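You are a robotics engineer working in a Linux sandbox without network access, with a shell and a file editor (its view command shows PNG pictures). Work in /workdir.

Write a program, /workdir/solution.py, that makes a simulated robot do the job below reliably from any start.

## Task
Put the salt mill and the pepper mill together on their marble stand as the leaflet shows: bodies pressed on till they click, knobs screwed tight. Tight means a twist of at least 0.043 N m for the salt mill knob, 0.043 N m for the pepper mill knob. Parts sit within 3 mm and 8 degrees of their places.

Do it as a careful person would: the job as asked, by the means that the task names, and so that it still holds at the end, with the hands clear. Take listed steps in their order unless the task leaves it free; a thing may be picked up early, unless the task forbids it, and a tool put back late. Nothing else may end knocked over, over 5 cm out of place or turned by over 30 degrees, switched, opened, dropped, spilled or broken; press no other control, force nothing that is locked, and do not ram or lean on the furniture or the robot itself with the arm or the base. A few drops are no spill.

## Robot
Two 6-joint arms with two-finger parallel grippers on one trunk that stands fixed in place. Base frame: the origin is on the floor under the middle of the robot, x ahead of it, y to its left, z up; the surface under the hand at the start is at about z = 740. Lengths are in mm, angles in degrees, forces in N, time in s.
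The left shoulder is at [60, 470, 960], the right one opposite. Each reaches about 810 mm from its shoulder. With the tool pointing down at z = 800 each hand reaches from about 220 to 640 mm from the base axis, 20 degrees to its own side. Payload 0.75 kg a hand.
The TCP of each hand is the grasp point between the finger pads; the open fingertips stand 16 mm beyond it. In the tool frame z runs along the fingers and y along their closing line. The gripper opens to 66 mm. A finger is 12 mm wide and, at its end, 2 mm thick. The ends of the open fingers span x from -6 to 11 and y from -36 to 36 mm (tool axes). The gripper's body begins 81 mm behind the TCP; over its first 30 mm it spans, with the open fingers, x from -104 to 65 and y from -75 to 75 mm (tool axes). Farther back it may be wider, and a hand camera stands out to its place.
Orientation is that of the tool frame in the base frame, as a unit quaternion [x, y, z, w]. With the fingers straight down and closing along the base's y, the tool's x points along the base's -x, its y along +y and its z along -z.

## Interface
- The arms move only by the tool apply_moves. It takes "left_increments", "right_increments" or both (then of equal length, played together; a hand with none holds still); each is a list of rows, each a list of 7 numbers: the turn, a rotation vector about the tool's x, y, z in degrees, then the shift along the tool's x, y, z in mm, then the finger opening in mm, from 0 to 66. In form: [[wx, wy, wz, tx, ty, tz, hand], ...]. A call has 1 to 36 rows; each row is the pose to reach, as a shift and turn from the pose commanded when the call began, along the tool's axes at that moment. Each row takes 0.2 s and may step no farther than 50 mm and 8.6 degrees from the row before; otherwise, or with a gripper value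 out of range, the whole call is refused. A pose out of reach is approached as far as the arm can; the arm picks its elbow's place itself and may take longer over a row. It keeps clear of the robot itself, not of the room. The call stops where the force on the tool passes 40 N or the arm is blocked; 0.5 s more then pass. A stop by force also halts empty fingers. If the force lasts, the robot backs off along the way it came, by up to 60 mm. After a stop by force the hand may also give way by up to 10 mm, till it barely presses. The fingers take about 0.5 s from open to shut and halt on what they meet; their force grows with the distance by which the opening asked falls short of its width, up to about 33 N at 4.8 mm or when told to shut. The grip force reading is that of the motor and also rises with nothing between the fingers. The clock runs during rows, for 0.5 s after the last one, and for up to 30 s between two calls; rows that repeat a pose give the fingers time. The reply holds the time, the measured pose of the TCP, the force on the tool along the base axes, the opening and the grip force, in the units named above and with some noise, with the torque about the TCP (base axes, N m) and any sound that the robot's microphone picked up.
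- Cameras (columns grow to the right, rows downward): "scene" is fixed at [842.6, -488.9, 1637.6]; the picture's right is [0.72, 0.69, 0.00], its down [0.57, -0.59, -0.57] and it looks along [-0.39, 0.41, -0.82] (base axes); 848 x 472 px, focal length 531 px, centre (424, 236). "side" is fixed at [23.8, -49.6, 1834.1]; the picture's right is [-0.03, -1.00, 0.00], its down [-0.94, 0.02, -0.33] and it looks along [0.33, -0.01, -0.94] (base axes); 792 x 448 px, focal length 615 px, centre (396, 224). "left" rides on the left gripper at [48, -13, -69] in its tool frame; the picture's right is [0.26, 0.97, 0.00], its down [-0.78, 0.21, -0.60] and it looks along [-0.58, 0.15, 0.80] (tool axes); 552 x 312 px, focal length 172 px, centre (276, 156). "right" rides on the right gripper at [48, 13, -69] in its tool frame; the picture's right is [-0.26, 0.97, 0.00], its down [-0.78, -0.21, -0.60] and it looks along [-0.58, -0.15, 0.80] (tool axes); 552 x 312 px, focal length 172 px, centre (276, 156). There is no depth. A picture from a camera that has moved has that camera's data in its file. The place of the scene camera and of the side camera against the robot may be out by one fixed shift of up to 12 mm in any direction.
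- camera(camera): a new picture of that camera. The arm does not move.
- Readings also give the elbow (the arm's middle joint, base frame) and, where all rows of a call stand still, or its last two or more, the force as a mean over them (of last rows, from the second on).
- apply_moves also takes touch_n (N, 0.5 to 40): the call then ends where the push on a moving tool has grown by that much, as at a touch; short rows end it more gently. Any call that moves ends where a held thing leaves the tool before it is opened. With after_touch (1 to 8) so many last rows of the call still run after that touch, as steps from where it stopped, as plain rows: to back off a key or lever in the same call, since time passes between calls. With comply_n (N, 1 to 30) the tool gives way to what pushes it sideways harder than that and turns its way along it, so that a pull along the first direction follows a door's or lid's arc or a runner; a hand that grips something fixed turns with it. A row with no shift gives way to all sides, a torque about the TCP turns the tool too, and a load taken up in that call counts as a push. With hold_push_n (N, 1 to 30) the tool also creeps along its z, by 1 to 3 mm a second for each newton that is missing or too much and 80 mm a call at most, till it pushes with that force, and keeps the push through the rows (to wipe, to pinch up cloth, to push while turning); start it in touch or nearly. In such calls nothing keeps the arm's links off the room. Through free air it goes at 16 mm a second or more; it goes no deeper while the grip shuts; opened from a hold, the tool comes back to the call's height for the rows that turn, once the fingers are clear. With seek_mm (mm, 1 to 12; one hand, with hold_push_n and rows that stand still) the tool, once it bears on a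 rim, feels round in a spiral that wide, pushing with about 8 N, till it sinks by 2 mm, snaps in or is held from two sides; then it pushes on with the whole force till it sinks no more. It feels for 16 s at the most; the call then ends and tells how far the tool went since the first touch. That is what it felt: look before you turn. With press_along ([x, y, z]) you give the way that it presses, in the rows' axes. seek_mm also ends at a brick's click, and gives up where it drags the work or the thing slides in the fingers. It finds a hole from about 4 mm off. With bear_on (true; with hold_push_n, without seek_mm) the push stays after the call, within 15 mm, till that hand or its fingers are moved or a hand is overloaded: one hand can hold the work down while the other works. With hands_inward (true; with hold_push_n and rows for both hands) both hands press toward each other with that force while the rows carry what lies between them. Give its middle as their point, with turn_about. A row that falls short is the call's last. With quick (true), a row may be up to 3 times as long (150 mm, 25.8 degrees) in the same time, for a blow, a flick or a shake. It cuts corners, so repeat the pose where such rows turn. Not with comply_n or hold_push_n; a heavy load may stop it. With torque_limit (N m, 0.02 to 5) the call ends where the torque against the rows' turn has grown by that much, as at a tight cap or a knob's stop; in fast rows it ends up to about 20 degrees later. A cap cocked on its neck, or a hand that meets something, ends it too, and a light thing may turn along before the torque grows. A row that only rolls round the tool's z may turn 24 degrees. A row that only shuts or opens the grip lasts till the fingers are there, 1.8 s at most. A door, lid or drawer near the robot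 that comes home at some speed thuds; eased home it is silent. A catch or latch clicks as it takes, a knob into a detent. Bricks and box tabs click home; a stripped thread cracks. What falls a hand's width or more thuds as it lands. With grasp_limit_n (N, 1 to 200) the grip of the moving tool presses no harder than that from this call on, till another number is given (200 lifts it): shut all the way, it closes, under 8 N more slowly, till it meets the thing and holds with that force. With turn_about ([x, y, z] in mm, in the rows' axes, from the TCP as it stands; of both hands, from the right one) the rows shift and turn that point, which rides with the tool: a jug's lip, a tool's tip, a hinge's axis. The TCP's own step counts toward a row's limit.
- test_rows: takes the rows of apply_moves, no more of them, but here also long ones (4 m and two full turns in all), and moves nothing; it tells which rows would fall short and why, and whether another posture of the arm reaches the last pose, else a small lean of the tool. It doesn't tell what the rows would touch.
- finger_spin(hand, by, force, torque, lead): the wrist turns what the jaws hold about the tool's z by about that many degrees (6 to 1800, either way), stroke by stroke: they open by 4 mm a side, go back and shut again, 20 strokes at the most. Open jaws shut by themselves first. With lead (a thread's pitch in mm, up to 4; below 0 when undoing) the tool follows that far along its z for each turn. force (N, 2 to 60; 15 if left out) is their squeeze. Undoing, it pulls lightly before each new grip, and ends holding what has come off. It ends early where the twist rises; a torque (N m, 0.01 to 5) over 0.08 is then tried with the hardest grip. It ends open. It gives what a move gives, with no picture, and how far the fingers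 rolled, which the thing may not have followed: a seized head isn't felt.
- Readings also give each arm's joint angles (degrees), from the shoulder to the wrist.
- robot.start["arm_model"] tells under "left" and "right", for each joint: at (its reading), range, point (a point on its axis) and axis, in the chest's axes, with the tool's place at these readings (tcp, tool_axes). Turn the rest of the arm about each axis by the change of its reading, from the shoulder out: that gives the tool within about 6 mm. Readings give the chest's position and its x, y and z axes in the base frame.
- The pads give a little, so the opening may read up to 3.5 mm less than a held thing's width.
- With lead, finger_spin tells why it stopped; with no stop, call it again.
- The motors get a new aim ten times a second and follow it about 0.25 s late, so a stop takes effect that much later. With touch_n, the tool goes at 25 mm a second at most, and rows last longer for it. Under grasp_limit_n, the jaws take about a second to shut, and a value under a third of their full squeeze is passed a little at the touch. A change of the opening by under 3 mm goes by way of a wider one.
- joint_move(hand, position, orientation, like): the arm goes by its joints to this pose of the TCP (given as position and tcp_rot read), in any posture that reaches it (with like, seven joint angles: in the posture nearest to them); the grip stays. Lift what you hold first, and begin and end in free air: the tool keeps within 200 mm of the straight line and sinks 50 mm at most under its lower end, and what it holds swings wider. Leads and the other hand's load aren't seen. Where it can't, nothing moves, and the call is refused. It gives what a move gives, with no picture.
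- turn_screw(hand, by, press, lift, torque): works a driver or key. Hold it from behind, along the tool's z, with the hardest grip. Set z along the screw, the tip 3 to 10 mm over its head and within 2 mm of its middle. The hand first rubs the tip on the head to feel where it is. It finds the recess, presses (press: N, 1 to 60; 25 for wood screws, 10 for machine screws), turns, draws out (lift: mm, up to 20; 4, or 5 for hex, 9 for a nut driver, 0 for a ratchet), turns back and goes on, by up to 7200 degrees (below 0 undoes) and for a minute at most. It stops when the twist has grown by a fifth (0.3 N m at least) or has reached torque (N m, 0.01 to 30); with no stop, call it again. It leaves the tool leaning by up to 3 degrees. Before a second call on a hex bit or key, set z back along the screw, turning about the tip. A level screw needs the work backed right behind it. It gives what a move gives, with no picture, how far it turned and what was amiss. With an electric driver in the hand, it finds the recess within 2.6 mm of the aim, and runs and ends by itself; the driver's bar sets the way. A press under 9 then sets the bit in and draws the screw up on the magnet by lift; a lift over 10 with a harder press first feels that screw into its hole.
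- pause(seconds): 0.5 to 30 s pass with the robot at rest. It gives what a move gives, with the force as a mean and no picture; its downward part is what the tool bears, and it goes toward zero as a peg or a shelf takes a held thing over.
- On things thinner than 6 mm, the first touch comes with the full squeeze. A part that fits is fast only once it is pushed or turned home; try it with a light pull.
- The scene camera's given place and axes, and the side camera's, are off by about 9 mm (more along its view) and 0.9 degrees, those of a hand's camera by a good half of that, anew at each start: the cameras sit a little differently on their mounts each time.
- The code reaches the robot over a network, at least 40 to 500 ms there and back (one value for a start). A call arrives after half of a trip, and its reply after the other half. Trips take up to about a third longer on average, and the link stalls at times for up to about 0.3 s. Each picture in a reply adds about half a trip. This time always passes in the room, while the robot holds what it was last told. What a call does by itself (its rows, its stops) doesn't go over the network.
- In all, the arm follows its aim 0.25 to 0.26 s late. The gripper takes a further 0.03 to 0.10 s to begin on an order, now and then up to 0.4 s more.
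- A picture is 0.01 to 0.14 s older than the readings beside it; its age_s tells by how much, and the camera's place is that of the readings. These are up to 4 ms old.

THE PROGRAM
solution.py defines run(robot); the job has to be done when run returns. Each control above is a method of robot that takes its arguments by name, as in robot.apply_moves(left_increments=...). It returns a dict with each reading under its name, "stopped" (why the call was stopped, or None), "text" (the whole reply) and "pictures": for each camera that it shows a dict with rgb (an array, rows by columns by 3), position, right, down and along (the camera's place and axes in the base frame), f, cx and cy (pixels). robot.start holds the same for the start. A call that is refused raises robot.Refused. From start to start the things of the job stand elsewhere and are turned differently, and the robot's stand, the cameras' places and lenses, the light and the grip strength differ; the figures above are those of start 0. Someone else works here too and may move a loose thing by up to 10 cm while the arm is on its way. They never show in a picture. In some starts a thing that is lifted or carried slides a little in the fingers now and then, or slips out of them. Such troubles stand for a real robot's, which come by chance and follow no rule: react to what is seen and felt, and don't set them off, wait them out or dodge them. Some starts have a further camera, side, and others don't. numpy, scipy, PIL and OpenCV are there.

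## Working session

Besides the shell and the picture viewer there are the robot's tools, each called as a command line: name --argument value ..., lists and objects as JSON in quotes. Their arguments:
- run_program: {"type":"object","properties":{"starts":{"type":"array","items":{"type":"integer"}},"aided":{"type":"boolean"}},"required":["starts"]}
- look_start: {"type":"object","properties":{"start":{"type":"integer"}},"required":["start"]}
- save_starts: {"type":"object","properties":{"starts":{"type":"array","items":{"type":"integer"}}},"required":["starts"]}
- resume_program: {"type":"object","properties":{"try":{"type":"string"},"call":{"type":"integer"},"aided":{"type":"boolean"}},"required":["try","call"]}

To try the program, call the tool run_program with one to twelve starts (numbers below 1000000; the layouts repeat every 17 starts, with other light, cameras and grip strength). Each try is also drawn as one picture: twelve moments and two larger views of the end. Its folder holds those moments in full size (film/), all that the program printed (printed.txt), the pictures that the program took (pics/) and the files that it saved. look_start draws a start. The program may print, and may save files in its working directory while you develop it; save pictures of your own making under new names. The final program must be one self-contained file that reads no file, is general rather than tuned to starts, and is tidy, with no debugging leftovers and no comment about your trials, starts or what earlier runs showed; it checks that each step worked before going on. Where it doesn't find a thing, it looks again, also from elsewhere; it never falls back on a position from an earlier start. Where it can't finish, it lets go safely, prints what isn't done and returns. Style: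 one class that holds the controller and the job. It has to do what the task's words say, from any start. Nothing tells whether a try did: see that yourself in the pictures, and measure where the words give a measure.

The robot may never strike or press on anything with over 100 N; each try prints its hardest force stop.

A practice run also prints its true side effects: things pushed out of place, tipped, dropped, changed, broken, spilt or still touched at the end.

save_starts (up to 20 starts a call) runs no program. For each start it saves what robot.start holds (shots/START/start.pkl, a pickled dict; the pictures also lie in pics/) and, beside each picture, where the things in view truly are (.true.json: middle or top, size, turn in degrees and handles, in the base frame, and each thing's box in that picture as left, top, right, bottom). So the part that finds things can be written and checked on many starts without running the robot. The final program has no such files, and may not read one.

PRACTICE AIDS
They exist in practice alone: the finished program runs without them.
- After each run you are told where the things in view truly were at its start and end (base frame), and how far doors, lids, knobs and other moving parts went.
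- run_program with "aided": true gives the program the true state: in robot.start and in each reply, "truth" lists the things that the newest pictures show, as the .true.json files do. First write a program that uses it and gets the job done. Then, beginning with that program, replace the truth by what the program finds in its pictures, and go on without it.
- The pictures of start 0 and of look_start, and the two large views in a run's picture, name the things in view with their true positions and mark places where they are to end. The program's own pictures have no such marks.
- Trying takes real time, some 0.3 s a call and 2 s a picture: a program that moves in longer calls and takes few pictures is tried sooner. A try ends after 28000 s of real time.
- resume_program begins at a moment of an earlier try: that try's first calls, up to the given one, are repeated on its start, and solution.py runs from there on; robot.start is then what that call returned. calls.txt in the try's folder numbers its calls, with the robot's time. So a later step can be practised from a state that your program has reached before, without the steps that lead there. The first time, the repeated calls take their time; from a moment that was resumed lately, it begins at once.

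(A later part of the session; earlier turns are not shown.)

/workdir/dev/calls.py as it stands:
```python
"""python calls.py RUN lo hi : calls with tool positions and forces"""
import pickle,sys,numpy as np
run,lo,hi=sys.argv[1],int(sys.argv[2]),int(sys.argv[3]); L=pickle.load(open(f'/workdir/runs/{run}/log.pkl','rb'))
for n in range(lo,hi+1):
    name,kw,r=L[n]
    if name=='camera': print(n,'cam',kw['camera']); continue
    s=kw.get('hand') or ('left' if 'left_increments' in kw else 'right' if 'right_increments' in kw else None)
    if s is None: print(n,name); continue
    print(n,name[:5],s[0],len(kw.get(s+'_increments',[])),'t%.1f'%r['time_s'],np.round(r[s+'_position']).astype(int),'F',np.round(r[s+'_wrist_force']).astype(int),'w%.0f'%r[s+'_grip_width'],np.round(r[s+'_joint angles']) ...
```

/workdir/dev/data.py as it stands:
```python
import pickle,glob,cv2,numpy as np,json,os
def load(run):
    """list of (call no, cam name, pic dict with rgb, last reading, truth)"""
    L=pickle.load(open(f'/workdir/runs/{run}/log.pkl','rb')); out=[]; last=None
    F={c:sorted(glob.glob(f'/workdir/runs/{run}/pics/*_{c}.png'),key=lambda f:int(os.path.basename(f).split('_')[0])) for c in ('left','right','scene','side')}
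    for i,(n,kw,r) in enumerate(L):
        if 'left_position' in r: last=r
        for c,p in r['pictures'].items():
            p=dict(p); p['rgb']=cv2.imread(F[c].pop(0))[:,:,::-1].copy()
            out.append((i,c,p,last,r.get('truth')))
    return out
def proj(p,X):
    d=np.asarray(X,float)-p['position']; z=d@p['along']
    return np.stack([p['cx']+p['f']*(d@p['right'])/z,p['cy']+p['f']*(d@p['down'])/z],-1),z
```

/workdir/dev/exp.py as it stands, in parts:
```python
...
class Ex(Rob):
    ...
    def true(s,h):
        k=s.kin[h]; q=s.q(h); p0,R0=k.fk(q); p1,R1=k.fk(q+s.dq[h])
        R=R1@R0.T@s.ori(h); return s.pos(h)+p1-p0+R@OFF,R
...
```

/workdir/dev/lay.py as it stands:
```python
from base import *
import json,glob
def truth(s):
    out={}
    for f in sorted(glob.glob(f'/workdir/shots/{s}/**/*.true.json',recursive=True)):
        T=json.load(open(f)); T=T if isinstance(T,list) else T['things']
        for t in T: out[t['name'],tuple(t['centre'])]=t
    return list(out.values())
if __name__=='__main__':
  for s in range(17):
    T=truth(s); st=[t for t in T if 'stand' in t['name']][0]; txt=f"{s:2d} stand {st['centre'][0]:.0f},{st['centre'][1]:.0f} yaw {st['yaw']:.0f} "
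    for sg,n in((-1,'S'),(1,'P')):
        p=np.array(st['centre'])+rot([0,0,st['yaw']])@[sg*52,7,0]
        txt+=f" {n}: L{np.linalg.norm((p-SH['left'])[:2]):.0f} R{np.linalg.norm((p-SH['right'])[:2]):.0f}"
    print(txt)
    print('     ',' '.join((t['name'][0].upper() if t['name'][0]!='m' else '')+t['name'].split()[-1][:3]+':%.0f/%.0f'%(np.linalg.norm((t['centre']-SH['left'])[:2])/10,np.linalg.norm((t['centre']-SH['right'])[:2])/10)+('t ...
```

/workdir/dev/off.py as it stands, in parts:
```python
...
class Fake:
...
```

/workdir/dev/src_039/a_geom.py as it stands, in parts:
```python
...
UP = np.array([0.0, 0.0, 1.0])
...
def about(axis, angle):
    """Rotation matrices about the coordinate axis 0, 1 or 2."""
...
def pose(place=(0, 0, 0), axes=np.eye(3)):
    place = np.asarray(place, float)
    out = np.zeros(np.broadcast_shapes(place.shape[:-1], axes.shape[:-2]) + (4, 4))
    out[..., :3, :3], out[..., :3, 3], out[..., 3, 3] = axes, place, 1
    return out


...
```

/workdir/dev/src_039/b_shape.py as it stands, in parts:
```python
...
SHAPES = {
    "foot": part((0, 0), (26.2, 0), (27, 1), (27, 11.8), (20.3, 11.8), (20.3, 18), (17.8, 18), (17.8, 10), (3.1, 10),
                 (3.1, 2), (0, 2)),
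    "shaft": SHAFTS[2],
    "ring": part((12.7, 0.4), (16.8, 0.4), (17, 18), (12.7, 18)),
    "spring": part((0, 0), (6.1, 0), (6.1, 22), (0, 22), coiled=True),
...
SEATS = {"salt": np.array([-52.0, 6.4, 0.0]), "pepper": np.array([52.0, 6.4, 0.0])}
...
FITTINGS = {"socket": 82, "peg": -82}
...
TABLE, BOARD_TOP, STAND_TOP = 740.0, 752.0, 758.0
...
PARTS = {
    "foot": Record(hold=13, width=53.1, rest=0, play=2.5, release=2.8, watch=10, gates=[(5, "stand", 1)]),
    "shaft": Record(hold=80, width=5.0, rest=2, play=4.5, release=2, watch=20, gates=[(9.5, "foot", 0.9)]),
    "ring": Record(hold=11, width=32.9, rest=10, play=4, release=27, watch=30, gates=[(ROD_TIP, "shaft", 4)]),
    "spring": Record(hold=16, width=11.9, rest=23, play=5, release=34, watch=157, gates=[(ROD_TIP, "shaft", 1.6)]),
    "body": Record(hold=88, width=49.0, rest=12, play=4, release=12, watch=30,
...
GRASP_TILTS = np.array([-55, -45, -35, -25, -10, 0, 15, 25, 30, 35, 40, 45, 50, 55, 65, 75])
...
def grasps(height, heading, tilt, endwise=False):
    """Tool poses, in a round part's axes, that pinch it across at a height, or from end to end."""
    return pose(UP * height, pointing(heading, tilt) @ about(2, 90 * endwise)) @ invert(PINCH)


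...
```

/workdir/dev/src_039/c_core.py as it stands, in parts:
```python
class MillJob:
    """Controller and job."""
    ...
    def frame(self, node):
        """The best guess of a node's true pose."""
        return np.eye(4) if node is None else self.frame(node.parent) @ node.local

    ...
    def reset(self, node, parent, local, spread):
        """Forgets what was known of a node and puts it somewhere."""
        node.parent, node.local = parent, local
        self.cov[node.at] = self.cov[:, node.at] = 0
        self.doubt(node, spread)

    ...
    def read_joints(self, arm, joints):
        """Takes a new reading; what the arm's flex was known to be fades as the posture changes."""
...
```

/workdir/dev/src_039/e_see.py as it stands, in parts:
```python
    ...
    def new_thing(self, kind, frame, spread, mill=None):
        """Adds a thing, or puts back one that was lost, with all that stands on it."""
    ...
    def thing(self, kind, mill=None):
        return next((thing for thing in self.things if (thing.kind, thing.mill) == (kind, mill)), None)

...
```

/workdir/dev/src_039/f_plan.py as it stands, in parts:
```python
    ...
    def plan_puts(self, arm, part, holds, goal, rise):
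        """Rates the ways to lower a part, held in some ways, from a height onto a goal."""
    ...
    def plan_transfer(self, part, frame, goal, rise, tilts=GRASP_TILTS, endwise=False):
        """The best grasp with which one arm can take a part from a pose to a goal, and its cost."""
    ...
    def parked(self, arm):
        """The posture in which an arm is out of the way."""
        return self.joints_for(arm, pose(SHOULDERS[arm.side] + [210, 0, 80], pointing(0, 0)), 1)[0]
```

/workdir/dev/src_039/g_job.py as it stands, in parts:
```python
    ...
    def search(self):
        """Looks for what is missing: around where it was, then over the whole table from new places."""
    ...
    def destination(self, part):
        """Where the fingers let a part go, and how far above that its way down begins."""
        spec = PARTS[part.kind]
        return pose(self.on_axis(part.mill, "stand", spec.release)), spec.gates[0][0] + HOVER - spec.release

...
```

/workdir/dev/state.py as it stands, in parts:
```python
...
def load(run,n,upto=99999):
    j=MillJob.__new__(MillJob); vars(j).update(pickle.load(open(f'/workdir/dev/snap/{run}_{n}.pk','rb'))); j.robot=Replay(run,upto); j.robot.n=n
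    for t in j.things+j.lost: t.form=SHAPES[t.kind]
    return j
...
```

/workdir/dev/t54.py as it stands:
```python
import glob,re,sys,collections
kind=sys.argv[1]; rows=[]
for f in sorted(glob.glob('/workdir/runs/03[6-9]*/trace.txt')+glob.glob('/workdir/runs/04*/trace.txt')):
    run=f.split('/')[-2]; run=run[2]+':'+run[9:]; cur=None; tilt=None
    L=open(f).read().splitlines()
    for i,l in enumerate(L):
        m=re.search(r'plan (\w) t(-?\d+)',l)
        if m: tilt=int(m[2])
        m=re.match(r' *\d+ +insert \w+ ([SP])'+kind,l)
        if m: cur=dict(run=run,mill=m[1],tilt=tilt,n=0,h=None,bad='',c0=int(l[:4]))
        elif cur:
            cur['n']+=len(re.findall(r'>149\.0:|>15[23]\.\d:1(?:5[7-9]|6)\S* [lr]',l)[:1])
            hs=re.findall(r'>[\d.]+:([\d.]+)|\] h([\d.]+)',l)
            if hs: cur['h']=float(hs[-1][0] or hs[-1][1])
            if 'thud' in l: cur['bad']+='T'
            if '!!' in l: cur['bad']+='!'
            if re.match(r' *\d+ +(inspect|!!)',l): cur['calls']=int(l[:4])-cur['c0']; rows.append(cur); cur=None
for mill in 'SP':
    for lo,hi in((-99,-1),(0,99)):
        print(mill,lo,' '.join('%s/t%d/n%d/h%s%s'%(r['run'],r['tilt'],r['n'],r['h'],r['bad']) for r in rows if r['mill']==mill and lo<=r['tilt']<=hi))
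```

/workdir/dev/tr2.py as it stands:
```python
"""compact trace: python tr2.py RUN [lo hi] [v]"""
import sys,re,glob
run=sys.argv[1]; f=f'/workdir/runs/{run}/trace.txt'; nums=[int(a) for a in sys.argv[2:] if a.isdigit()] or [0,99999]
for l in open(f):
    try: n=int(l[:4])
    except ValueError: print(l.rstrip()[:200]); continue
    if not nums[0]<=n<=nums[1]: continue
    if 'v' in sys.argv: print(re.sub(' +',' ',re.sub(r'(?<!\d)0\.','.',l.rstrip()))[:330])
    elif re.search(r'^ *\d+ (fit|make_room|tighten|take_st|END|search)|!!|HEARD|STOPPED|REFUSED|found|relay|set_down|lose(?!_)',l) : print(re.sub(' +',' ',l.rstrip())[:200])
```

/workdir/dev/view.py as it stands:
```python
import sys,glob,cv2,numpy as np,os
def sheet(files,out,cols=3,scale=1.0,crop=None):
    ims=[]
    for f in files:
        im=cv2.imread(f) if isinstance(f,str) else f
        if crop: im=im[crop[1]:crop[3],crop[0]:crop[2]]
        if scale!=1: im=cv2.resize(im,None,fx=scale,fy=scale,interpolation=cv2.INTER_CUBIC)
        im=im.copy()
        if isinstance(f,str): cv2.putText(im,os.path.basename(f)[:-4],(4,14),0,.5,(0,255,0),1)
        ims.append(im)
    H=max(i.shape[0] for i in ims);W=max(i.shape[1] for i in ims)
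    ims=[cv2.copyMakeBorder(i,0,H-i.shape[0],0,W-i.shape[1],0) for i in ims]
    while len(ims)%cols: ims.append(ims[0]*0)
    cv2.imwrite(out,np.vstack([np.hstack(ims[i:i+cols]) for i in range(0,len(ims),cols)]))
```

```bash
cd /workdir/dev; python - <<'E'
import json,glob
out={}
for f in sorted(glob.glob('/workdir/shots/3/pics/*.true.json')):
    T=json.load(open(f)); T=T if isinstance(T,list) else T['things']
    for t in T: out[t['name'],tuple(t['centre'])]=t
for t in out.values(): print({k:v for k,v in t.items() if k not in('box',)})
E
cat off.py | head -20
```

```text
{'name': 'marble mill stand', 'centre': [404.0, -59.0, 751.0], 'size': [200.0, 100.0, 23.0], 'yaw': 179.0, 'tilt': 0, 'foot_top_z': [740.0, 763.0]}
{'name': 'salt mill foot', 'centre': [531.0, 45.0, 749.0], 'size': [54.0, 54.0, 18.0], 'yaw': -168.0, 'tilt': 0, 'foot_top_z': [740.0, 758.0]}
{'name': 'salt mill shaft', 'centre': [536.0, 223.0, 831.0], 'size': [23.0, 23.0, 155.0], 'yaw': -90.0, 'tilt': 0, 'foot_top_z': [754.0, 909.0]}
{'name': 'salt burr ring', 'centre': [635.0, 269.0, 749.0], 'size': [34.0, 34.0, 18.0], 'yaw': -12.0, 'tilt': 0, 'foot_top_z': [740.0, 758.0]}
{'name': 'mill spring', 'centre': [308.0, 41.0, 751.0], 'size': [12.0, 12.0, 22.0], 'yaw': -85.0, 'tilt': 0, 'foot_top_z': [740.0, 762.0]}
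{'name': 'mill bush', 'centre': [408.0, 266.0, 760.0], 'size': [38.0, 38.0, 16.0], 'yaw': 163.0, 'tilt': 0, 'foot_top_z': [752.0, 768.0]}
{'name': 'salt mill top', 'centre': [322.0, 380.0, 757.0], 'size': [52.0, 52.0, 34.0], 'yaw': -67.0, 'tilt': 0, 'foot_top_z': [740.0, 774.0]}
{'name': 'pepper mill foot', 'centre': [358.0, -197.0, 761.0], 'size': [54.0, 54.0, 18.0], 'yaw': 13.0, 'tilt': 0, 'foot_top_z': [752.0, 770.0]}
{'name': 'pepper mill shaft', 'centre': [536.0, -313.0, 831.0], 'size': [23.0, 23.0, 155.0], 'yaw': -90.0, 'tilt': 0, 'foot_top_z': [754.0, 909.0]}
{'name': 'pepper burr ring', 'centre': [317.0, -352.0, 749.0], 'size': [34.0, 34.0, 18.0], 'yaw': 87.0, 'tilt': 0, 'foot_top_z': [740.0, 758.0]}
{'name': 'mill spring', 'centre': [544.0, -172.0, 751.0], 'size': [12.0, 12.0, 22.0], 'yaw': 45.0, 'tilt': 0, 'foot_top_z': [740.0, 762.0]}
{'name': 'mill bush', 'centre': [410.0, 37.0, 748.0], 'size': [38.0, 38.0, 16.0], 'yaw': 25.0, 'tilt': 0, 'foot_top_z': [740.0, 756.0]}
{'name': 'pepper mill top', 'centre': [403.0, -346.0, 769.0], 'size': [52.0, 52.0, 34.0], 'yaw': 77.0, 'tilt': 0, 'foot_top_z': [752.0, 786.0]}
{'name': 'salt mill body', 'centre': [550.0, 446.0, 766.0], 'size': [54.0, 54.0, 100.0], 'yaw': 8.0, 'tilt': 91, 'foot_top_z': [729.0, 804.0]}
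{'name': 'salt mill knob', 'centre': [534.0, -51.0, 750.0], 'size': [17.0, 17.0, 19.0], 'yaw': 8.0, 'tilt': 0, 'foot_top_z': [740.0, 759.0]}
{'name': 'pepper mill body', 'centre': [651.0, -472.0, 766.0], 'size': [54.0, 54.0, 100.0], 'yaw': 69.0, 'tilt': 91, 'foot_top_z': [730.0, 802.0]}
import glob,pickle,sys,time
exec(compile(''.join(open(f).read() for f in sorted(glob.glob('/workdir/dev/src/*.py'))),'mill','exec'))
from data import load
from view import sheet
import lay
np.set_printoptions(precision=2,suppress=True,linewidth=200)
RUNS={s:f'028_start{s+17}' if s<9 else f'029_start{s+17}' for s in range(17)}
class Fake:
    def camera(s,camera): return {'pictures':{camera:s.p}}
def setup(run,cls=None):
    D=load(run); r=Fake(); r.start=dict(D[0][3]); r.start['pictures']={c:p for i,c,p,l,T in D if i==0}
    j=(cls or MillJob)(r); views=[]; TT={}
    for i,c,p,l,T in D:
        for t in T or []: TT[t['name'],tuple(t['centre'])]=t
        if i==0 or l[c+'_grip_width']<60: continue
        j.read(l); r.p=p; views.append(j.picture(j.arms[c=='right']))
    j.truth=list(TT.values()); return j,views
def draw(j,v,things=None,scale=1.5,cam=None):
    im=cv2.resize((255*(v.rgb[:,:,::-1]/255.)**.7).astype(np.uint8),None,fx=scale,fy=scale,interpolation=cv2.INTER_CUBIC)
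    for t in things or j.things:
```

```bash
cd /workdir/dev; cat > world.py <<'E'
"""a job from the true layout: world(s, kind) has all steps before that kind done"""
from off import *
def world(s,kind,mill='salt'):
    r=Fake(); r.start=pickle.load(open(f'/workdir/shots/{s}/start.pkl','rb')); j=MillJob(r); j.floor=TABLE; T=lay.truth(s); Z=np.zeros(6)
    for arm in j.arms: j.read_joints(arm,j.parked(arm))
    for t in T:
        if 'shaft' in t['name']:
            b=j.new_thing('board',pose([t['centre'][0]-82,t['centre'][1],BOARD_TOP],about(2,90)),Z)
            for k,a in FITTINGS.items():
                p=pose([0,-a,0]); j.reset(j.new_thing(k,p,Z),b,p,Z)
    st=[t for t in T if 'stand' in t['name']][0]; stand=j.new_thing('stand',pose([*st['centre'][:2],STAND_TOP],about(2,st['yaw'])),Z)
    seen=set(); order=[(k,m) for k in PARTS for m in SEATS]
    for t in T:
        k=t['name'].split()[-1]
        if k in PARTS:
            m=t['name'].split()[0] if t['name'].split()[0] in SEATS else ('salt' if (k,'salt') not in seen else 'pepper')
            if (k,m) in seen: continue
            seen.add((k,m)); ax=about(2,t['yaw'])@about(1,t['tilt']); p=j.new_thing(k,pose(np.array(t['centre'])-ax[:,2]*SHAPES[k].height/2,ax),Z,m)
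    for k,m in order[:order.index((kind,mill))]:
        p=j.thing(k,m) or j.new_thing(k,np.eye(4),Z,m); j.reset(p,stand,pose(SEATS[m]+UP*PARTS[k].rest),Z); p.fitted=True
    return j
def tilt_of(r): return np.degrees(np.arccos(-r.hold[2,2]))*(1 if r.hold[2,0]<=0 else -1)
def show(r): return '%s t%3.0f c%4.1f'%(r.arm.side[0],tilt_of(r),r.cost) if np.isfinite(r.cost) else 'none'
E
cat > t55.py <<'E'
from world import *
for s in range(17):
    txt='%2d'%s
    for m in SEATS:
        j=world(s,'knob',m); p=j.thing('knob',m)
        if not p: txt+=' | -'; continue
        g,rise=j.destination(p)
        txt+=' | '+show(j.plan_transfer(p,j.frame(p),g,rise))+'  pos '+show(j.plan_transfer(p,j.frame(p),g,rise,GRASP_TILTS[GRASP_TILTS>10]))
        tl=np.array([15,25,35,45,55,65]); 
        for arm in j.arms:
            pu=j.plan_puts(arm,p,grasps(11,0,tl),g,rise); txt+=' %s%s'%(arm.side[0],np.array([pu.cost[pu.which==w].min() for w in range(len(tl))]).clip(0,99).round().astype(int))
    print(txt,flush=True)
E
export OMP_NUM_THREADS=1 OPENBLAS_NUM_THREADS=1; time python t55.py
```

```text
 0 | l t 40 c 1.6  pos l t 40 c 1.6 l[99 99  1  0  0  0] r[0 0 0 0 0 0] | -
 1 | l t 35 c 1.2  pos l t 35 c 1.2 l[99  1  0  0  0  0] r[0 0 0 0 0 0] | -
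 2 | l t-25 c 0.7  pos l t 15 c 0.7 l[0 0 0 0 0 0] r[0 0 0 0 0 0] | -
 3 | r t 45 c 5.1  pos r t 45 c 5.1 l[99 99  1  0  0  1] r[0 0 0 0 0 0] | -
 4 | l t-25 c 2.9  pos l t 25 c 3.0 l[1 0 0 0 0 0] r[99 99 99 99  1  1] | -
 5 | l t 40 c 1.5  pos l t 40 c 1.5 l[99 99  1  0  0  1] r[99  3  0  0  0  0] | -
 6 | l t 30 c 1.0  pos l t 30 c 1.0 l[99  0  0  0  0  0] r[0 0 0 0 0 0] | -
 7 | l t 30 c 1.2  pos l t 30 c 1.2 l[0 0 0 0 0 0] r[99  2  0  0  0  0] | -
 8 | l t-25 c 0.7  pos l t 15 c 0.7 l[0 0 0 0 0 0] r[99 99 99 99 99  4] | -
 9 | none  pos none l[1 0 0 0 0 0] r[99 99 99  3  1  1] | -
10 | l t 30 c 1.1  pos l t 30 c 1.1 l[99  1  0  0  0  0] r[99  2  0  0  0  0] | -
11 | l t-25 c 0.7  pos l t 15 c 0.7 l[0 0 0 0 0 0] r[99  1  0  0  0  0] | -
12 | r t-25 c 0.8  pos r t 25 c 0.9 l[99  1  0  0  0  0] r[2 0 0 0 0 0] | -
13 | l t 30 c 1.1  pos l t 30 c 1.1 l[99  1  0  0  0  0] r[99  2  0  0  0  0] | -
14 | l t 25 c 0.2  pos l t 25 c 0.2 l[0 0 0 0 0 0] r[99 99 99 99 99 99] | -
15 | l t 15 c 0.7  pos l t 15 c 0.7 l[0 0 0 0 0 0] r[0 0 0 0 0 0] | -
16 | l t 35 c 1.3  pos l t 35 c 1.3 l[99  2  0  0  0  0] r[99 99 99  2  1  1] | -
real	1m55.492s
user	1m14.111s
sys	0m1.413s
```

```bash
cd /workdir/dev; for k in foot ring body bush top; do echo == $k; python t54.py $k | python -c "
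import sys,re
for l in sys.stdin:
    w=l.split(); it=w[2:]
    print(w[:2],len(it),[x for x in it if '!' in x or 'T' in x or int(re.search(r'/n(\d+)',x)[1])>2])
"; done; ls snap | grep 039 | tail -5
```

```text
== foot
['S', '-99'] 13 ['9:105/t-35/n0/h32.1!']
['S', '0'] 29 ['7:12/t25/n0/h14.0!', '7:12/t25/n0/h12.0!', '7:8/t15/n0/hNone!', '9:110/t15/n0/hNoneT!']
['P', '-99'] 13 []
['P', '0'] 27 ['7:12/t15/n0/h11.5!', '7:12/t15/n0/h9.7!']
== ring
['S', '-99'] 2 []
['S', '0'] 31 []
['P', '-99'] 0 []
['P', '0'] 31 ['8:49/t30/n0/hNone!']
== body
['S', '-99'] 0 []
['S', '0'] 31 ['9:110/t25/n1/h31.8!']
['P', '-99'] 0 []
['P', '0'] 28 ['7:11/t35/n1/h12.8!']
== bush
['S', '-99'] 32 ['7:10/t-35/n3/h107.1', '7:11/t-45/n1/h108.9!', '7:11/t-45/n1/h108.9!', '7:11/t-35/n1/h110.1!', '7:11/t-35/n1/h110.1!', '7:11/t-35/n1/h109.4!', '9:108/t-25/n1/h117.4!', '9:117/t-25/n1/h125.8!', '9:117/t-25/n1/h132.7!']
['S', '0'] 9 ['7:11/t65/n1/h109.2!', '9:117/t15/n1/h133.9!', '9:117/t15/n1/h133.1!', '9:117/t15/n1/h153.9!']
['P', '-99'] 17 ['9:117/t-25/n1/h121.7!']
['P', '0'] 13 ['9:117/t25/n1/h131.1!', '9:117/t25/n5/h135.7!']
== top
['S', '-99'] 1 []
['S', '0'] 29 ['9:116/t25/n5/h124.7!', '9:116/t25/n1/h123.5!', '9:116/t25/n2/h125.0!']
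['P', '-99'] 0 []
['P', '0'] 25 []
039_start116_944f.pk
039_start116_961f.pk
039_start116_961s.pk
039_start116_998f.pk
039_start116_998s.pk
```

```bash
cd /workdir/dev; for r in 103 105 113 114; do echo == $r; python tr2.py 039_start$r | grep -B8 -A3 "come off" | cut -c1-110 | head -30; done
```

```text
== 103
 686 HEARD snap
 698 fit bush salt [t821 r1162 c113]
 754 fit bush pepper [t879 r1264 c118]
 807 fit top salt [t934 r1345 c123]
 859 fit top pepper [t990 r1434 c129]
 909 fit knob salt [t1048 r1516 c136]
 958 tighten salt [t1101 r1599 c141]
1209 HEARD pop
1217 !! the salt body has come off its catch
1217 tighten salt [t1585 r3015 c177]
1226 HEARD snap
1291 HEARD pop
== 105
1091 HEARD snap
1102 fit bush salt [t1506 r2320 c211]
1164 fit bush pepper [t1575 r2419 c220]
1220 fit top salt [t1643 r2496 c228]
1272 fit top pepper [t1708 r2589 c234]
1318 fit knob salt [t1768 r2670 c243]
1368 tighten salt [t1826 r2741 c249]
1635 HEARD pop
1642 !! the salt body has come off its catch
1642 tighten salt [t2310 r3848 c280]
1642 REFUSED joint_move it found no way there; nothing moved
1716 HEARD snap
== 113
1290 HEARD pop
1292 HEARD snap
1309 fit knob pepper [t1975 r3485 c195]
1326 REFUSED joint_move it found no way there; nothing moved
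1326 REFUSED joint_move it found no way there; nothing moved
1328 REFUSED joint_move it found no way there; nothing moved
1370 tighten pepper [t2057 r3578 c203]
1659 HEARD pop
1667 !! the pepper body has come off its catch
1667 tighten pepper [t2653 r4969 c235]
1735 HEARD snap
1753 END t2832 r5297 c260 m391
== 114
 836 fit bush salt [t1129 r1971 c164]
 898 fit bush pepper [t1198 r2073 c171]
 954 HEARD snap
 967 fit top salt [t1274 r2193 c181]
1019 fit top pepper [t1339 r2269 c188]
1077 fit knob salt [t1406 r2352 c197]
1138 tighten salt [t1477 r2456 c206]
1428 HEARD pop
1437 !! the salt body has come off its catch
1437 tighten salt [t2052 r3915 c243]
1464 HEARD snap
1536 fit knob pepper [t2234 r4271 c267]
1584 tighten pepper [t2291 r4333 c275]
1871 HEARD pop
1878 !! the pepper body has come off its catch
1878 tighten pepper [t2811 r5422 c323]
1888 HEARD snap
1952 HEARD pop
1960 !! the pepper body has come off its catch
1960 tighten pepper [t2966 r5684 c358]
1987 HEARD snap
2032 HEARD pop
```

```bash
cd /workdir/dev; python calls.py 039_start103 1196 1217 | grep -v cam | cut -c1-170; python tr2.py 039_start103 1190 1300 v | grep -o "TW [-0-9.]* turns [0-9.]* gap [-0-9.]*\|HEARD.*\|press.*\|hold [a-z]* [a-z]* stroke.*" | tr '\n' ';'; echo; for r in 103 105 107 108 109 111 113 114 115 116; do echo -n "$r: "; python tr2.py 039_start$r 900 9999 v | grep -o "^ *[0-9]* HEARD \(snap\|pop\)\|^ *[0-9]* press\|hold [a-z]* [a-z]* stroke [0-9]*\|come off" | sed 's/HEARD //' | tr -s ' \n' ' '; echo; done
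```

```text
1196 apply r 1 t1550.0 [447 -39 927] F [-15 -11  -2] w28 [ 38  40   0  61  31  70 -77] []  
1197 apply r 1 t1550.8 [447 -41 929] F [-13  -9  -3] w28 [ 38  40   0  60  31  71 -77] []  
1198 apply r 1 t1552.3 [448 -40 930] F [4 2 4] w16 [ 38  40   0  60  31  71 -77] []  
1199 apply r 21 t1557.2 [442 -39 924] F [ -8 -14   1] w16 [ 58  38   0  63 -30  68  79] []  
1200 apply r 1 t1558.3 [441 -38 922] F [-5 -8  2] w28 [ 58  39   0  63 -30  68  80] []  
1201 apply r 20 t1563.0 [446 -40 926] F [-14 -11  -1] w28 [ 38  39   0  62  31  69 -77] []  
1204 apply r 1 t1564.9 [446 -40 927] F [ 0  0 -1] w28 [ 38  40   0  61  31  70 -77] []  
1205 apply r 8 t1567.1 [459 -73 991] F [ 1  0 -7] w28 [ 35  36   0  56  30  80 -76] []  
1206 apply l 1 t1568.0 [437 -32 884] F [-8  8  9] w50 [  42   49    0   91  -45  -60 -155] []  
1207 apply l 1 t1568.9 [437 -32 883] F [-7  6 11] w50 [  42   49    0   91  -44  -60 -155] []  
1208 apply l 1 t1569.8 [437 -32 883] F [-5  6 12] w50 [  42   49    0   91  -44  -60 -156] []  
1209 apply l 1 t1570.7 [438 -33 883] F [-7  7 12] w50 [  42   50    0   91  -44  -61 -156] [] pop 
1210 apply l 2 t1571.7 [438 -33 883] F [ 1 -1 -2] w50 [  42   50    0   90  -44  -61 -156] []  
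1211 apply l 1 t1572.8 [437 -33 884] F [-2  1 -2] w62 [  42   50    0   90  -44  -61 -156] []  
1212 apply l 8 t1575.1 [422  38 883] F [  8  -7 -10] w62 [  36   42    0  106  -49  -67 -158] []  
1213 joint l 0 t1576.3 [426  35 940] F [ 8 -6 -9] w62 [  36   36    0  106  -49  -67 -158] [426  36 959]  
1214 joint l 0 t1580.3 [ 272  472 1040] F [7 0 2] w62 [  0 -29   0 121  -1  87   0] [ 270  473 1044]  
1215 pause
1216 joint r 0 t1583.8 [ 273 -468 1041] F [8 0 3] w28 [ -1 -28   0 120   2  87   1] [ 271 -469 1043]  
1217 pause
TW .28 turns 8.0 gap 1.5;TW .27 turns 8.3 gap 1.4;press left salt [t1567 r2992 c177];HEARD pop;hold top left stroke 120 c6;HEARD snap;TW .04 turns 8.3 gap 1.6;TW .13 turns 8.3 gap 1.6;TW .05 turns 8.3 gap 1.7;TW .16 turns 8.7 gap 1.6;TW .20 turns 9.0 gap 1.8;TW .22 turns 9.3 gap 1.9;press left salt [t1723 r3313 c207];HEARD pop;HEARD snap;
103: hold top left stroke 120 1205 press 1209 pop come off hold top left stroke 120 1226 snap 1287 press 1291 pop 1292 snap hold top right stroke 82 1727 press 1730 pop 1732 snap 
105:  986 press 988 snap 1089 press 1091 snap hold top left stroke 120 1631 press 1635 pop come off hold top left stroke 120 1715 press 1716 snap hold top left stroke 120 2031 press 2035 pop 2036 snap hold top left stroke 120 2117 press 
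107: hold top right stroke 82 1457 press 1461 pop 1462 snap hold top right stroke 82 1929 press 1932 pop 1934 snap 
108: hold top right stroke 112 1708 press 1712 pop 1713 snap 
109: hold top right stroke 112 1336 press hold top right stroke 82 1757 press 1761 pop 1762 snap 
111: hold top right stroke 105 1432 press 1436 pop 1437 snap hold top right stroke 75 1919 press 1923 pop 1924 snap 
113: hold top right stroke 120 1286 press 1290 pop 1292 snap hold top right stroke 112 1655 press 1659 pop come off hold top right stroke 112 1734 press 1735 snap 
114:  954 snap hold top left stroke 112 1425 press 1428 pop come off hold top left stroke 112 1464 snap 1513 press hold top left stroke 120 1867 press 1871 pop come off hold top left stroke 120 1888 snap 1949 press 1952 pop come off hold top left stroke 120 1987 snap 2029 press 2032 pop 2033 snap 
115: hold top left stroke 82 1581 press 1584 pop 1586 snap hold knob left stroke 75 2047 press 2051 pop 2053 snap 
116: 1062 pop 1118 snap 1136 pop 1143 pop 1147 snap 1151 pop 1152 snap 1209 pop 1227 pop 1243 snap 1255 pop 1256 snap 1257 pop 1260 snap 1277 pop 1283 snap 1363 pop 1490 pop 1851 snap 1864 pop 1865 snap 1875 pop 1882 snap 1883 pop 1887 snap 1901 pop 1963 pop 1967 snap 1968 pop 
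```

```bash
cd /workdir/dev; python tr2.py 039_start117 | head -50 | cut -c1-140; python tr2.py 039_start117 v | grep -A22 "insert [a-z]* Sbody" | cut -c1-240 | tail -14
```

```text
 4 take_stock [t7 r182 c1]
 100 found Ssha0.32 Psha0.39 Pfoo0.59 Sfoo0.37 Ptop0.58 Stop0.27 Sbus0.38 Pbus0.23/35 Pbod0.47/91 Sbod0.22/90 Pkno0.33 Skno0.28 Prin0.48 Sri
 167 lose Stop
 167 lose Pbush
 167 lose Pbody
 167 lose Sbody
 167 lose Sknob
 167 lose Pspring
 167 lose Sspring
 167 found Stop0.27 Pbus0.33/35 Pbod0.41/90 Sbod0.18/90 Skno0.30 Sspr0.35 Pspr0.34 missing []
 184 lose Stop
 184 lose Pbush
 184 lose Pbody
 184 lose Sbody
 184 lose Sknob
 184 found Stop0.31 Pbus0.32/35 Pbod0.42/90 Sbod0.17/87 Skno0.31 missing []
 184 fit foot salt [t343 r586 c93]
 227 fit foot pepper [t419 r665 c97]
 232 lose Pfoot
 232 !! the foot is not where it was
 237 fit foot pepper [t438 r689 c100]
 282 found Pfoo0.59 missing []
 337 fit shaft salt [t552 r820 c107]
 381 fit shaft pepper [t607 r880 c112]
 437 fit ring salt [t671 r960 c118]
 494 fit ring pepper [t748 r1074 c125]
 552 fit spring salt [t820 r1169 c131]
 569 REFUSED joint_move it found no way there; nothing moved
 611 fit spring pepper [t899 r1263 c139]
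 627 !! the spring cannot be put down as it is held
 629 set_down right [t927 r1306 c144]
 629 !! the spring cannot be put down as it is held
 629 set_down right [t927 r1306 c144]
 641 fit spring pepper [t945 r1326 c144]
 703 fit body salt [t1023 r1428 c155]
 840 fit body pepper [t1164 r1766 c175]
1101 fit bush salt [t1413 r2360 c220]
1118 REFUSED joint_move it found no way there; nothing moved
1118 REFUSED joint_move it found no way there; nothing moved
1120 REFUSED joint_move it found no way there; nothing moved
1398 !! the bush does not go on
1405 set_down right [t1676 r2972 c257]
1405 !! the bush cannot be put down as it is held
1405 set_down right [t1676 r2972 c257]
1417 fit bush salt [t1693 r2988 c257]
1657 !! the bush does not go on
1664 set_down right [t1930 r3453 c295]
1664 !! the bush cannot be put down as it is held
1664 set_down right [t1930 r3453 c295]
1676 fit bush salt [t1947 r3468 c295]
 735 . r:stan.39 r:Sfoo.56 r:Ssha.78 r:Srin.70 r:Sspr.23 r:Sbod.36 => [ .9 -.03] h161.8 l.3
 738 . >157.6:157.0(.5,F3) >153.3:152.9(.7,F3) >149.0:149.4(1.1,F3)
 738 lower Sbody shaft 29.50
 749 . >138.4:138.4(1.2,F4) >127.4:127.6(1.3,F3) >116.4:116.4(1.6,F4) >105.4:105.6(1.5,F4) >94.4:94.6(.6,F3) >83.5:83.9(1.5,F3) >72.5:72.5(1.4,F4) >61.5:61.3(.8,F4) >50.5:51.1(.8,F3) >39.5:40.6(1.1,F3) >28.5:29.1(.9,F4)
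 749 thread Sbody 21.50 foot 1
 751 . >25.5:29.1(.5,F6) l:stan.52 l:Ssha.32 l:Sbod.23 l:Sbod.15 RECAP.00
 752 . r:stan.38 r:Sfoo.30 r:Ssha.44 r:Sbod.27 r:Sbod.32 RECAP.00
 752 . => [ .64 -.68] h29.0 l.9
 754 . >25.5:28.8(2.9,F9) l:stan.51 l:Ssha.31 l:Sbod.23 l:Sbod.19 RECAP.00
 755 . r:stan.39 r:Sfoo.34 r:Ssha.41 r:Sbod.28 r:Sbod.31 RECAP.00
 755 . => [ .21 -.73] h28.7 l.7
 757 . >25.5:28.7(1.1,F9) l:stan.55 l:Ssha.30 l:Sbod.30 l:Sbod.11 RECAP.00
 758 . r:stan.40 r:Sfoo.33 r:Ssha.46 r:Sbod.25 r:Sbod.33 RECAP.00
 758 . => [ .14 -.12] h28.4 l.6
```

```bash
cd /workdir/dev; python tr2.py 039_start117 759 845 v | grep -o "^ *[0-9]* [a-z!].*\|>[0-9.]*:[0-9.]*\|=>.*\|w[0-9.]*$" | cut -c1-60 | tr '\n' ' ' | cut -c1-2500; echo; python tr2.py 039_start117 95 190 v | cut -c1-260 | grep -v "lose\|close_looks" | head -50
```

```text
>24.7:28.2 >21.0:28.2 => [-.41 -.65] h28.5 l.7 >26.5:28.4 >25.5:28.3 => [-.46 -.49] h28.4 l.5 >24.7:28.4 >21.0:28.3 => [.46 1.1 ] h28.3 l1.6 >26.5:28.1 >25.5:28.2 => [-.41 -1.16] h28.7 l.9 >25.5:28.6 => [-.02 -.92] h28.6 l.6 >25.5:28.6 => [-.1 -1.01] h28.5 l.6 >25.5:28.5 => [-.07 -1.13] h28.5 l.6 >24.7:28.5 >21.0:28.5 => [ .8 -1.96] h28.4 l.4 >26.5:26.4 >25.5:26.4 => [ 1.26 -1.87] h27.0 l.6 >25.5:26.9 => [ 1.8 -2.03] h27.2 l1.0 >25.5:27.1 => [ 1.92 -2.1 ] h27.2 l1.2 >25.5:27.3 => [ 1.82 -2.16] h27.4 l1.0 >23.9:26.9 >20.4:26.2 => [ 1.76 -2.19] h27.4 l1.1 >26.5:27.2 >25.5:27.0 => [ 1.62 -2.26] h27.3 l.9 >25.5:27.2 => [ 2.17 -2.63] h27.5 l1.1 >25.5:27.2 => [ .88 -2.33] h27.4 l.9 >25.5:27.4 => [ 1.24 -2.5 ] h27.6 l1.0 >24.1:27.4 >20.5:25.0 >17.0:20.9 >13.5:16.9 => [-.52 -1.7 ] h16.9 l.6  823 lower Sbody foot 12 >11.0:16.4  824 press left salt  831 inspect Sbody => [ 1.09 -.56] h11.1 l.7 => [ 1.14 -.45] h11.1 l.7  840 fit body pepper [t1164 r1766 c175]  840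 fell_into_place body pepper [t1164 r1766 c175]  840 pick Pbody [t1164 r1768 c176] 

 100 identify [t144 r296 c5]
 100 found Ssha.32 Psha.39 Pfoo.59 Sfoo.37 Ptop.58 Stop.27 Sbus.38 Pbus.23/35 Pbod.47/91 Sbod.22/90 Pkno.33 Skno.28 Prin.48 Srin.44 Pspr.26 Sspr.28 missing []
 100 . view
 103 . l:Ssha.51 l:Srin.50 l:Sfoo.36 l:Stop.33 => Stop [428.5 293.9 769.1] l0
 103 . view
 108 . r:Ssha.40 r:Sfoo.27 r:Srin.81 r:Stop.43 => Stop [428.6 294.1 769.1] l0
 111 . view
 114 . r:Ptop.76 r:Psha.56 r:Prin.54 r:Pbus.43 => Pbush [ 537.6 -460.1 753.4] l35
 114 . NOVIEW
 114 . view
 117 . r:Ptop.50 r:Psha.64 r:Prin.49 r:Pbus.38 => Pbush [ 537.9 -460.4 753.1] l35
 119 . view
 122 . r:Ptop.57 r:Pfoo.59 r:Pbod.54 => Pbody [ 321.8 -522.6 767.1] l91
 122 . NOVIEW
 122 . view
 126 . r:Ptop.73 r:Pfoo.43 r:Pbod.63 => Pbody [ 321.7 -522.5 767.1] l91
 128 . view
 131 . l:Srin.78 l:Sfoo.37 l:Sbod.44 => Sbody [318.8 408.2 767.8] l90
 131 . NOVIEW
 131 . view
 134 . l:Srin.46 l:Sbod.45 => Sbody [318.9 408.1 767.7] l90
 136 . view
 139 . l:Ssha.43 l:Skno.29 => Sknob [534. 372.8 749.9] l0
 139 . NOVIEW
 139 . view
 143 . l:Srin.44 l:Skno.34 => Sknob [534.1 372.8 749.9] l0
 145 . view
 148 . r:Psha.39 r:Pfoo.17 r:Prin.78 r:Pspr.42 => Pspring [ 581.6 -374.1 751. ] l0
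 148 . NOVIEW
 148 . view
 152 . r:Psha.64 r:Prin.77 r:Ptop.18 r:Pfoo.51 r:Pspr.35 => Pspring [ 581.3 -374.7 751.4] l0
 155 . view
 158 . l:Sfoo.58 l:stan.30 l:Sspr.41 => Sspring [353.4 142.6 763. ] l0
 158 . view
 164 . r:Sfoo.53 r:Ssha.32 r:Sspr.33 => Sspring [353.6 142.6 763.2] l0
 167 found Stop.27 Pbus.33/35 Pbod.41/90 Sbod.18/90 Skno.30 Sspr.35 Pspr.34 missing []
 167 . view
 170 . r:Ptop.45 r:Pfoo.75 r:Pbod.30 => Pbody [ 322.5 -522.8 766.4] l90
 170 . NOVIEW
 170 . view
 174 . r:Ptop.73 r:Pfoo.48 r:Pbod.26 => Pbody [ 322.6 -522.8 766.4] l90
 176 . view
 179 . l:Srin.77 l:Sfoo.32 l:Sbod.25 => Sbody [319.2 406.7 764.9] l91
 179 . NOVIEW
 179 . view
 182 . l:Srin.47 l:Sbod.16 => Sbody [319.2 406.7 765. ] l91
 184 found Stop.31 Pbus.32/35 Pbod.42/90 Sbod.17/87 Skno.31 missing []
 184 fit foot salt [t343 r586 c93]
 184 fell_into_place foot salt [t343 r586 c93]
 184 . plan l t15 o66 c.5
```

```bash
cd /workdir/runs; for f in 03[5-9]*/trace.txt; do grep -A14 "slipped out\|left the tool\|leaves the" $f | grep "!!\|found" | head -50 | awk -v r=${f%%/*} '{printf "%s %s\n", (NR==1?r:"   "), substr($0,1,110)}' | tr -s ' ' | head -6; done; cd ../dev; ls snap | grep 039 | tail -2; cat /tmp/sa?.txt
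```

```text
036_start13 671 !! the body slipped out of the fingers
 695 found Pbod0.56 missing []
036_start8 691 !! the body slipped out of the fingers
 728 found Pbod0.47/91 missing []
 736 found Pbod0.50/91 missing []
037_start10 1014 !! the top slipped out of the fingers
 1042 found Ptop0.47 missing []
037_start8 265 !! the foot slipped out of the fingers
 293 found Sfoo0.28/14 missing []
 302 found Sfoo0.37/15 missing []
 1939 !! the knob slipped out of the fingers
 1997 found Skno0.06 missing [('shaft', 'pepper')]
 2009 found Skno0.06/8 missing [('shaft', 'pepper')]
039_start105 796 !! the spring slipped out of the fingers
 859 found Pspr0.17/90 missing []
039_start107 465 !! the ring slipped out of the fingers
 516 found Prin0.49 missing []
039_start110 180 !! the foot slipped out of the fingers
 229 found Sfoo0.08/27 missing []
 245 found Sfoo0.20/147 missing []
039_start115 1053 !! the top slipped out of the fingers
 1079 found Ptop0.46/22 missing []
 1087 found Ptop0.47/22 missing []
039_start116 959 !! the top slipped out of the fingers
 976 found Stop0.23 missing []
 984 found Stop0.27 missing []
 996 !! the top slipped out of the fingers
 1013 found Stop0.31/177 missing []
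 1021 found Stop0.31/13 missing []
039_start116_998f.pk
039_start116_998s.pk
salt ring: stopped in row 1 (left hand): the force on the tool passed its limit at 40 N (the readings are from after the stop); the commanded pose is now the measured one.
salt ring: the ring is not where it was.
salt spring: the spring has to be taken another way.
salt bush: the bush does not go on.
pepper knob: the knob is not in its place.
039_start108 reached 1900
```

```bash
cd /workdir/dev; python tr2.py 039_start110 225 300 v | cut -c1-200 | grep -v "^ *[0-9]* . view" | head -24; python tr2.py 039_start116 944 1036 v | cut -c1-200 | grep -v "^ *[0-9]* . view\|lose"
```

```text
 229 identify
 229 found Sfoo.08/27 missing []
 229 close_looks Sfoot 40
 232 . l:stan.44 l:Srin.64 l:Ssha.46 l:Ptop.53 l:Sfoo.50 => Sfoot [569.2 156.9 760.2] l27
 239 . r:stan.28 r:Srin.26 r:Sfoo.42 => Sfoot [569.7 156.9 759.7] l27
 240 STOPPED stopped (right hand): the force on the tool passed its limit at 40 N (the readings are from after the stop); the commanded pose is now the measured one
 245 lose Sfoot
 245 found Sfoo.20/147 missing []
 245 close_looks Sfoot 40
 248 . l:stan.30 l:Ptop.33 l:Sfoo.08 => Sfoot [622.5 128. 757.2] l147
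 255 . r:stan.37 r:Srin.22 r:Sfoo.17 => Sfoot [622.5 128. 757.2] l147
 256 STOPPED stopped (right hand): the force on the tool passed its limit at 40 N (the readings are from after the stop); the commanded pose is now the measured one
 260 lose Sfoot
 260 found Sfoo.24/15 missing []
 260 close_looks Sfoot 40
 263 . l:stan.41 l:Srin.61 l:Ssha.56 l:Sfoo.08 => Sfoot [511.2 176.7 753.4] l15
 263 . NOVIEW
 266 . l:Srin.67 l:stan.36 l:Prin.40 l:Sfoo.04 => Sfoot [511.2 176.7 753.4] l15
 269 lose Sfoot
 269 found Sfoo.22/27 missing []
 269 . plan l t40 o66 c1.0
 269 pick Sfoot [t416 r1055 c91]
 281 . l:Sfoo.54 l:Srin.79 l:Sfoo.37 l:Sfoo.36 w52.8
 284 . l:Sfoo.44
 944 fit top salt [t1095 r1513 c201]
 944 fell_into_place top salt [t1095 r1513 c201]
 944 . plan l t25 o66 c.1
 944 pick Stop [t1095 r1515 c203]
 957 . l:Stop.41 l:Stop.40 l:Stop.26 w50.4
 959 STOPPED stopped in row 8 (left hand): the held thing left the tool; the commanded pose is now the measured one
 959 !! the top slipped out of the fingers
 961 fit top salt [t1117 r1535 c204]
 961 fell_into_place top salt [t1117 r1535 c204]
 961 search [t1117 r1535 c204]
 976 identify
 976 found Stop.23 missing []
 979 . l:Stop.35 => Stop [588.1 524.2 757. ] l0
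 979 . NOVIEW
 982 . l:Stop.33 => Stop [588.2 524.4 757.1] l0
 984 found Stop.27 missing []
 984 . plan l t25 o66 c.1
 984 pick Stop [t1146 r1571 c209]
 994 . l:Stop.37 l:Stop.30 l:Stop.24 w50.2
 996 STOPPED stopped in row 8 (left hand): the held thing left the tool; the commanded pose is now the measured one
 996 !! the top slipped out of the fingers
 998 fit top salt [t1166 r1594 c210]
 998 fell_into_place top salt [t1166 r1594 c210]
 998 search [t1166 r1594 c210]
1013 identify
1013 found Stop.31/177 missing []
1016 . l:Stop.47 => Stop [510.8 529.8 755.9] l177
1016 . NOVIEW
1019 . l:Stop.36 => Stop [511.4 529.9 755.9] l178
1021 found Stop.31/13 missing []
1021 . plan l t25 o66 c.2
1021 pick Stop [t1196 r1634 c218]
1032 . l:Stop.34 l:Stop.23 l:Stop.22 w50.7
1035 . l:Stop.17
1035 insert left Stop [t1217 r1655 c219]
```

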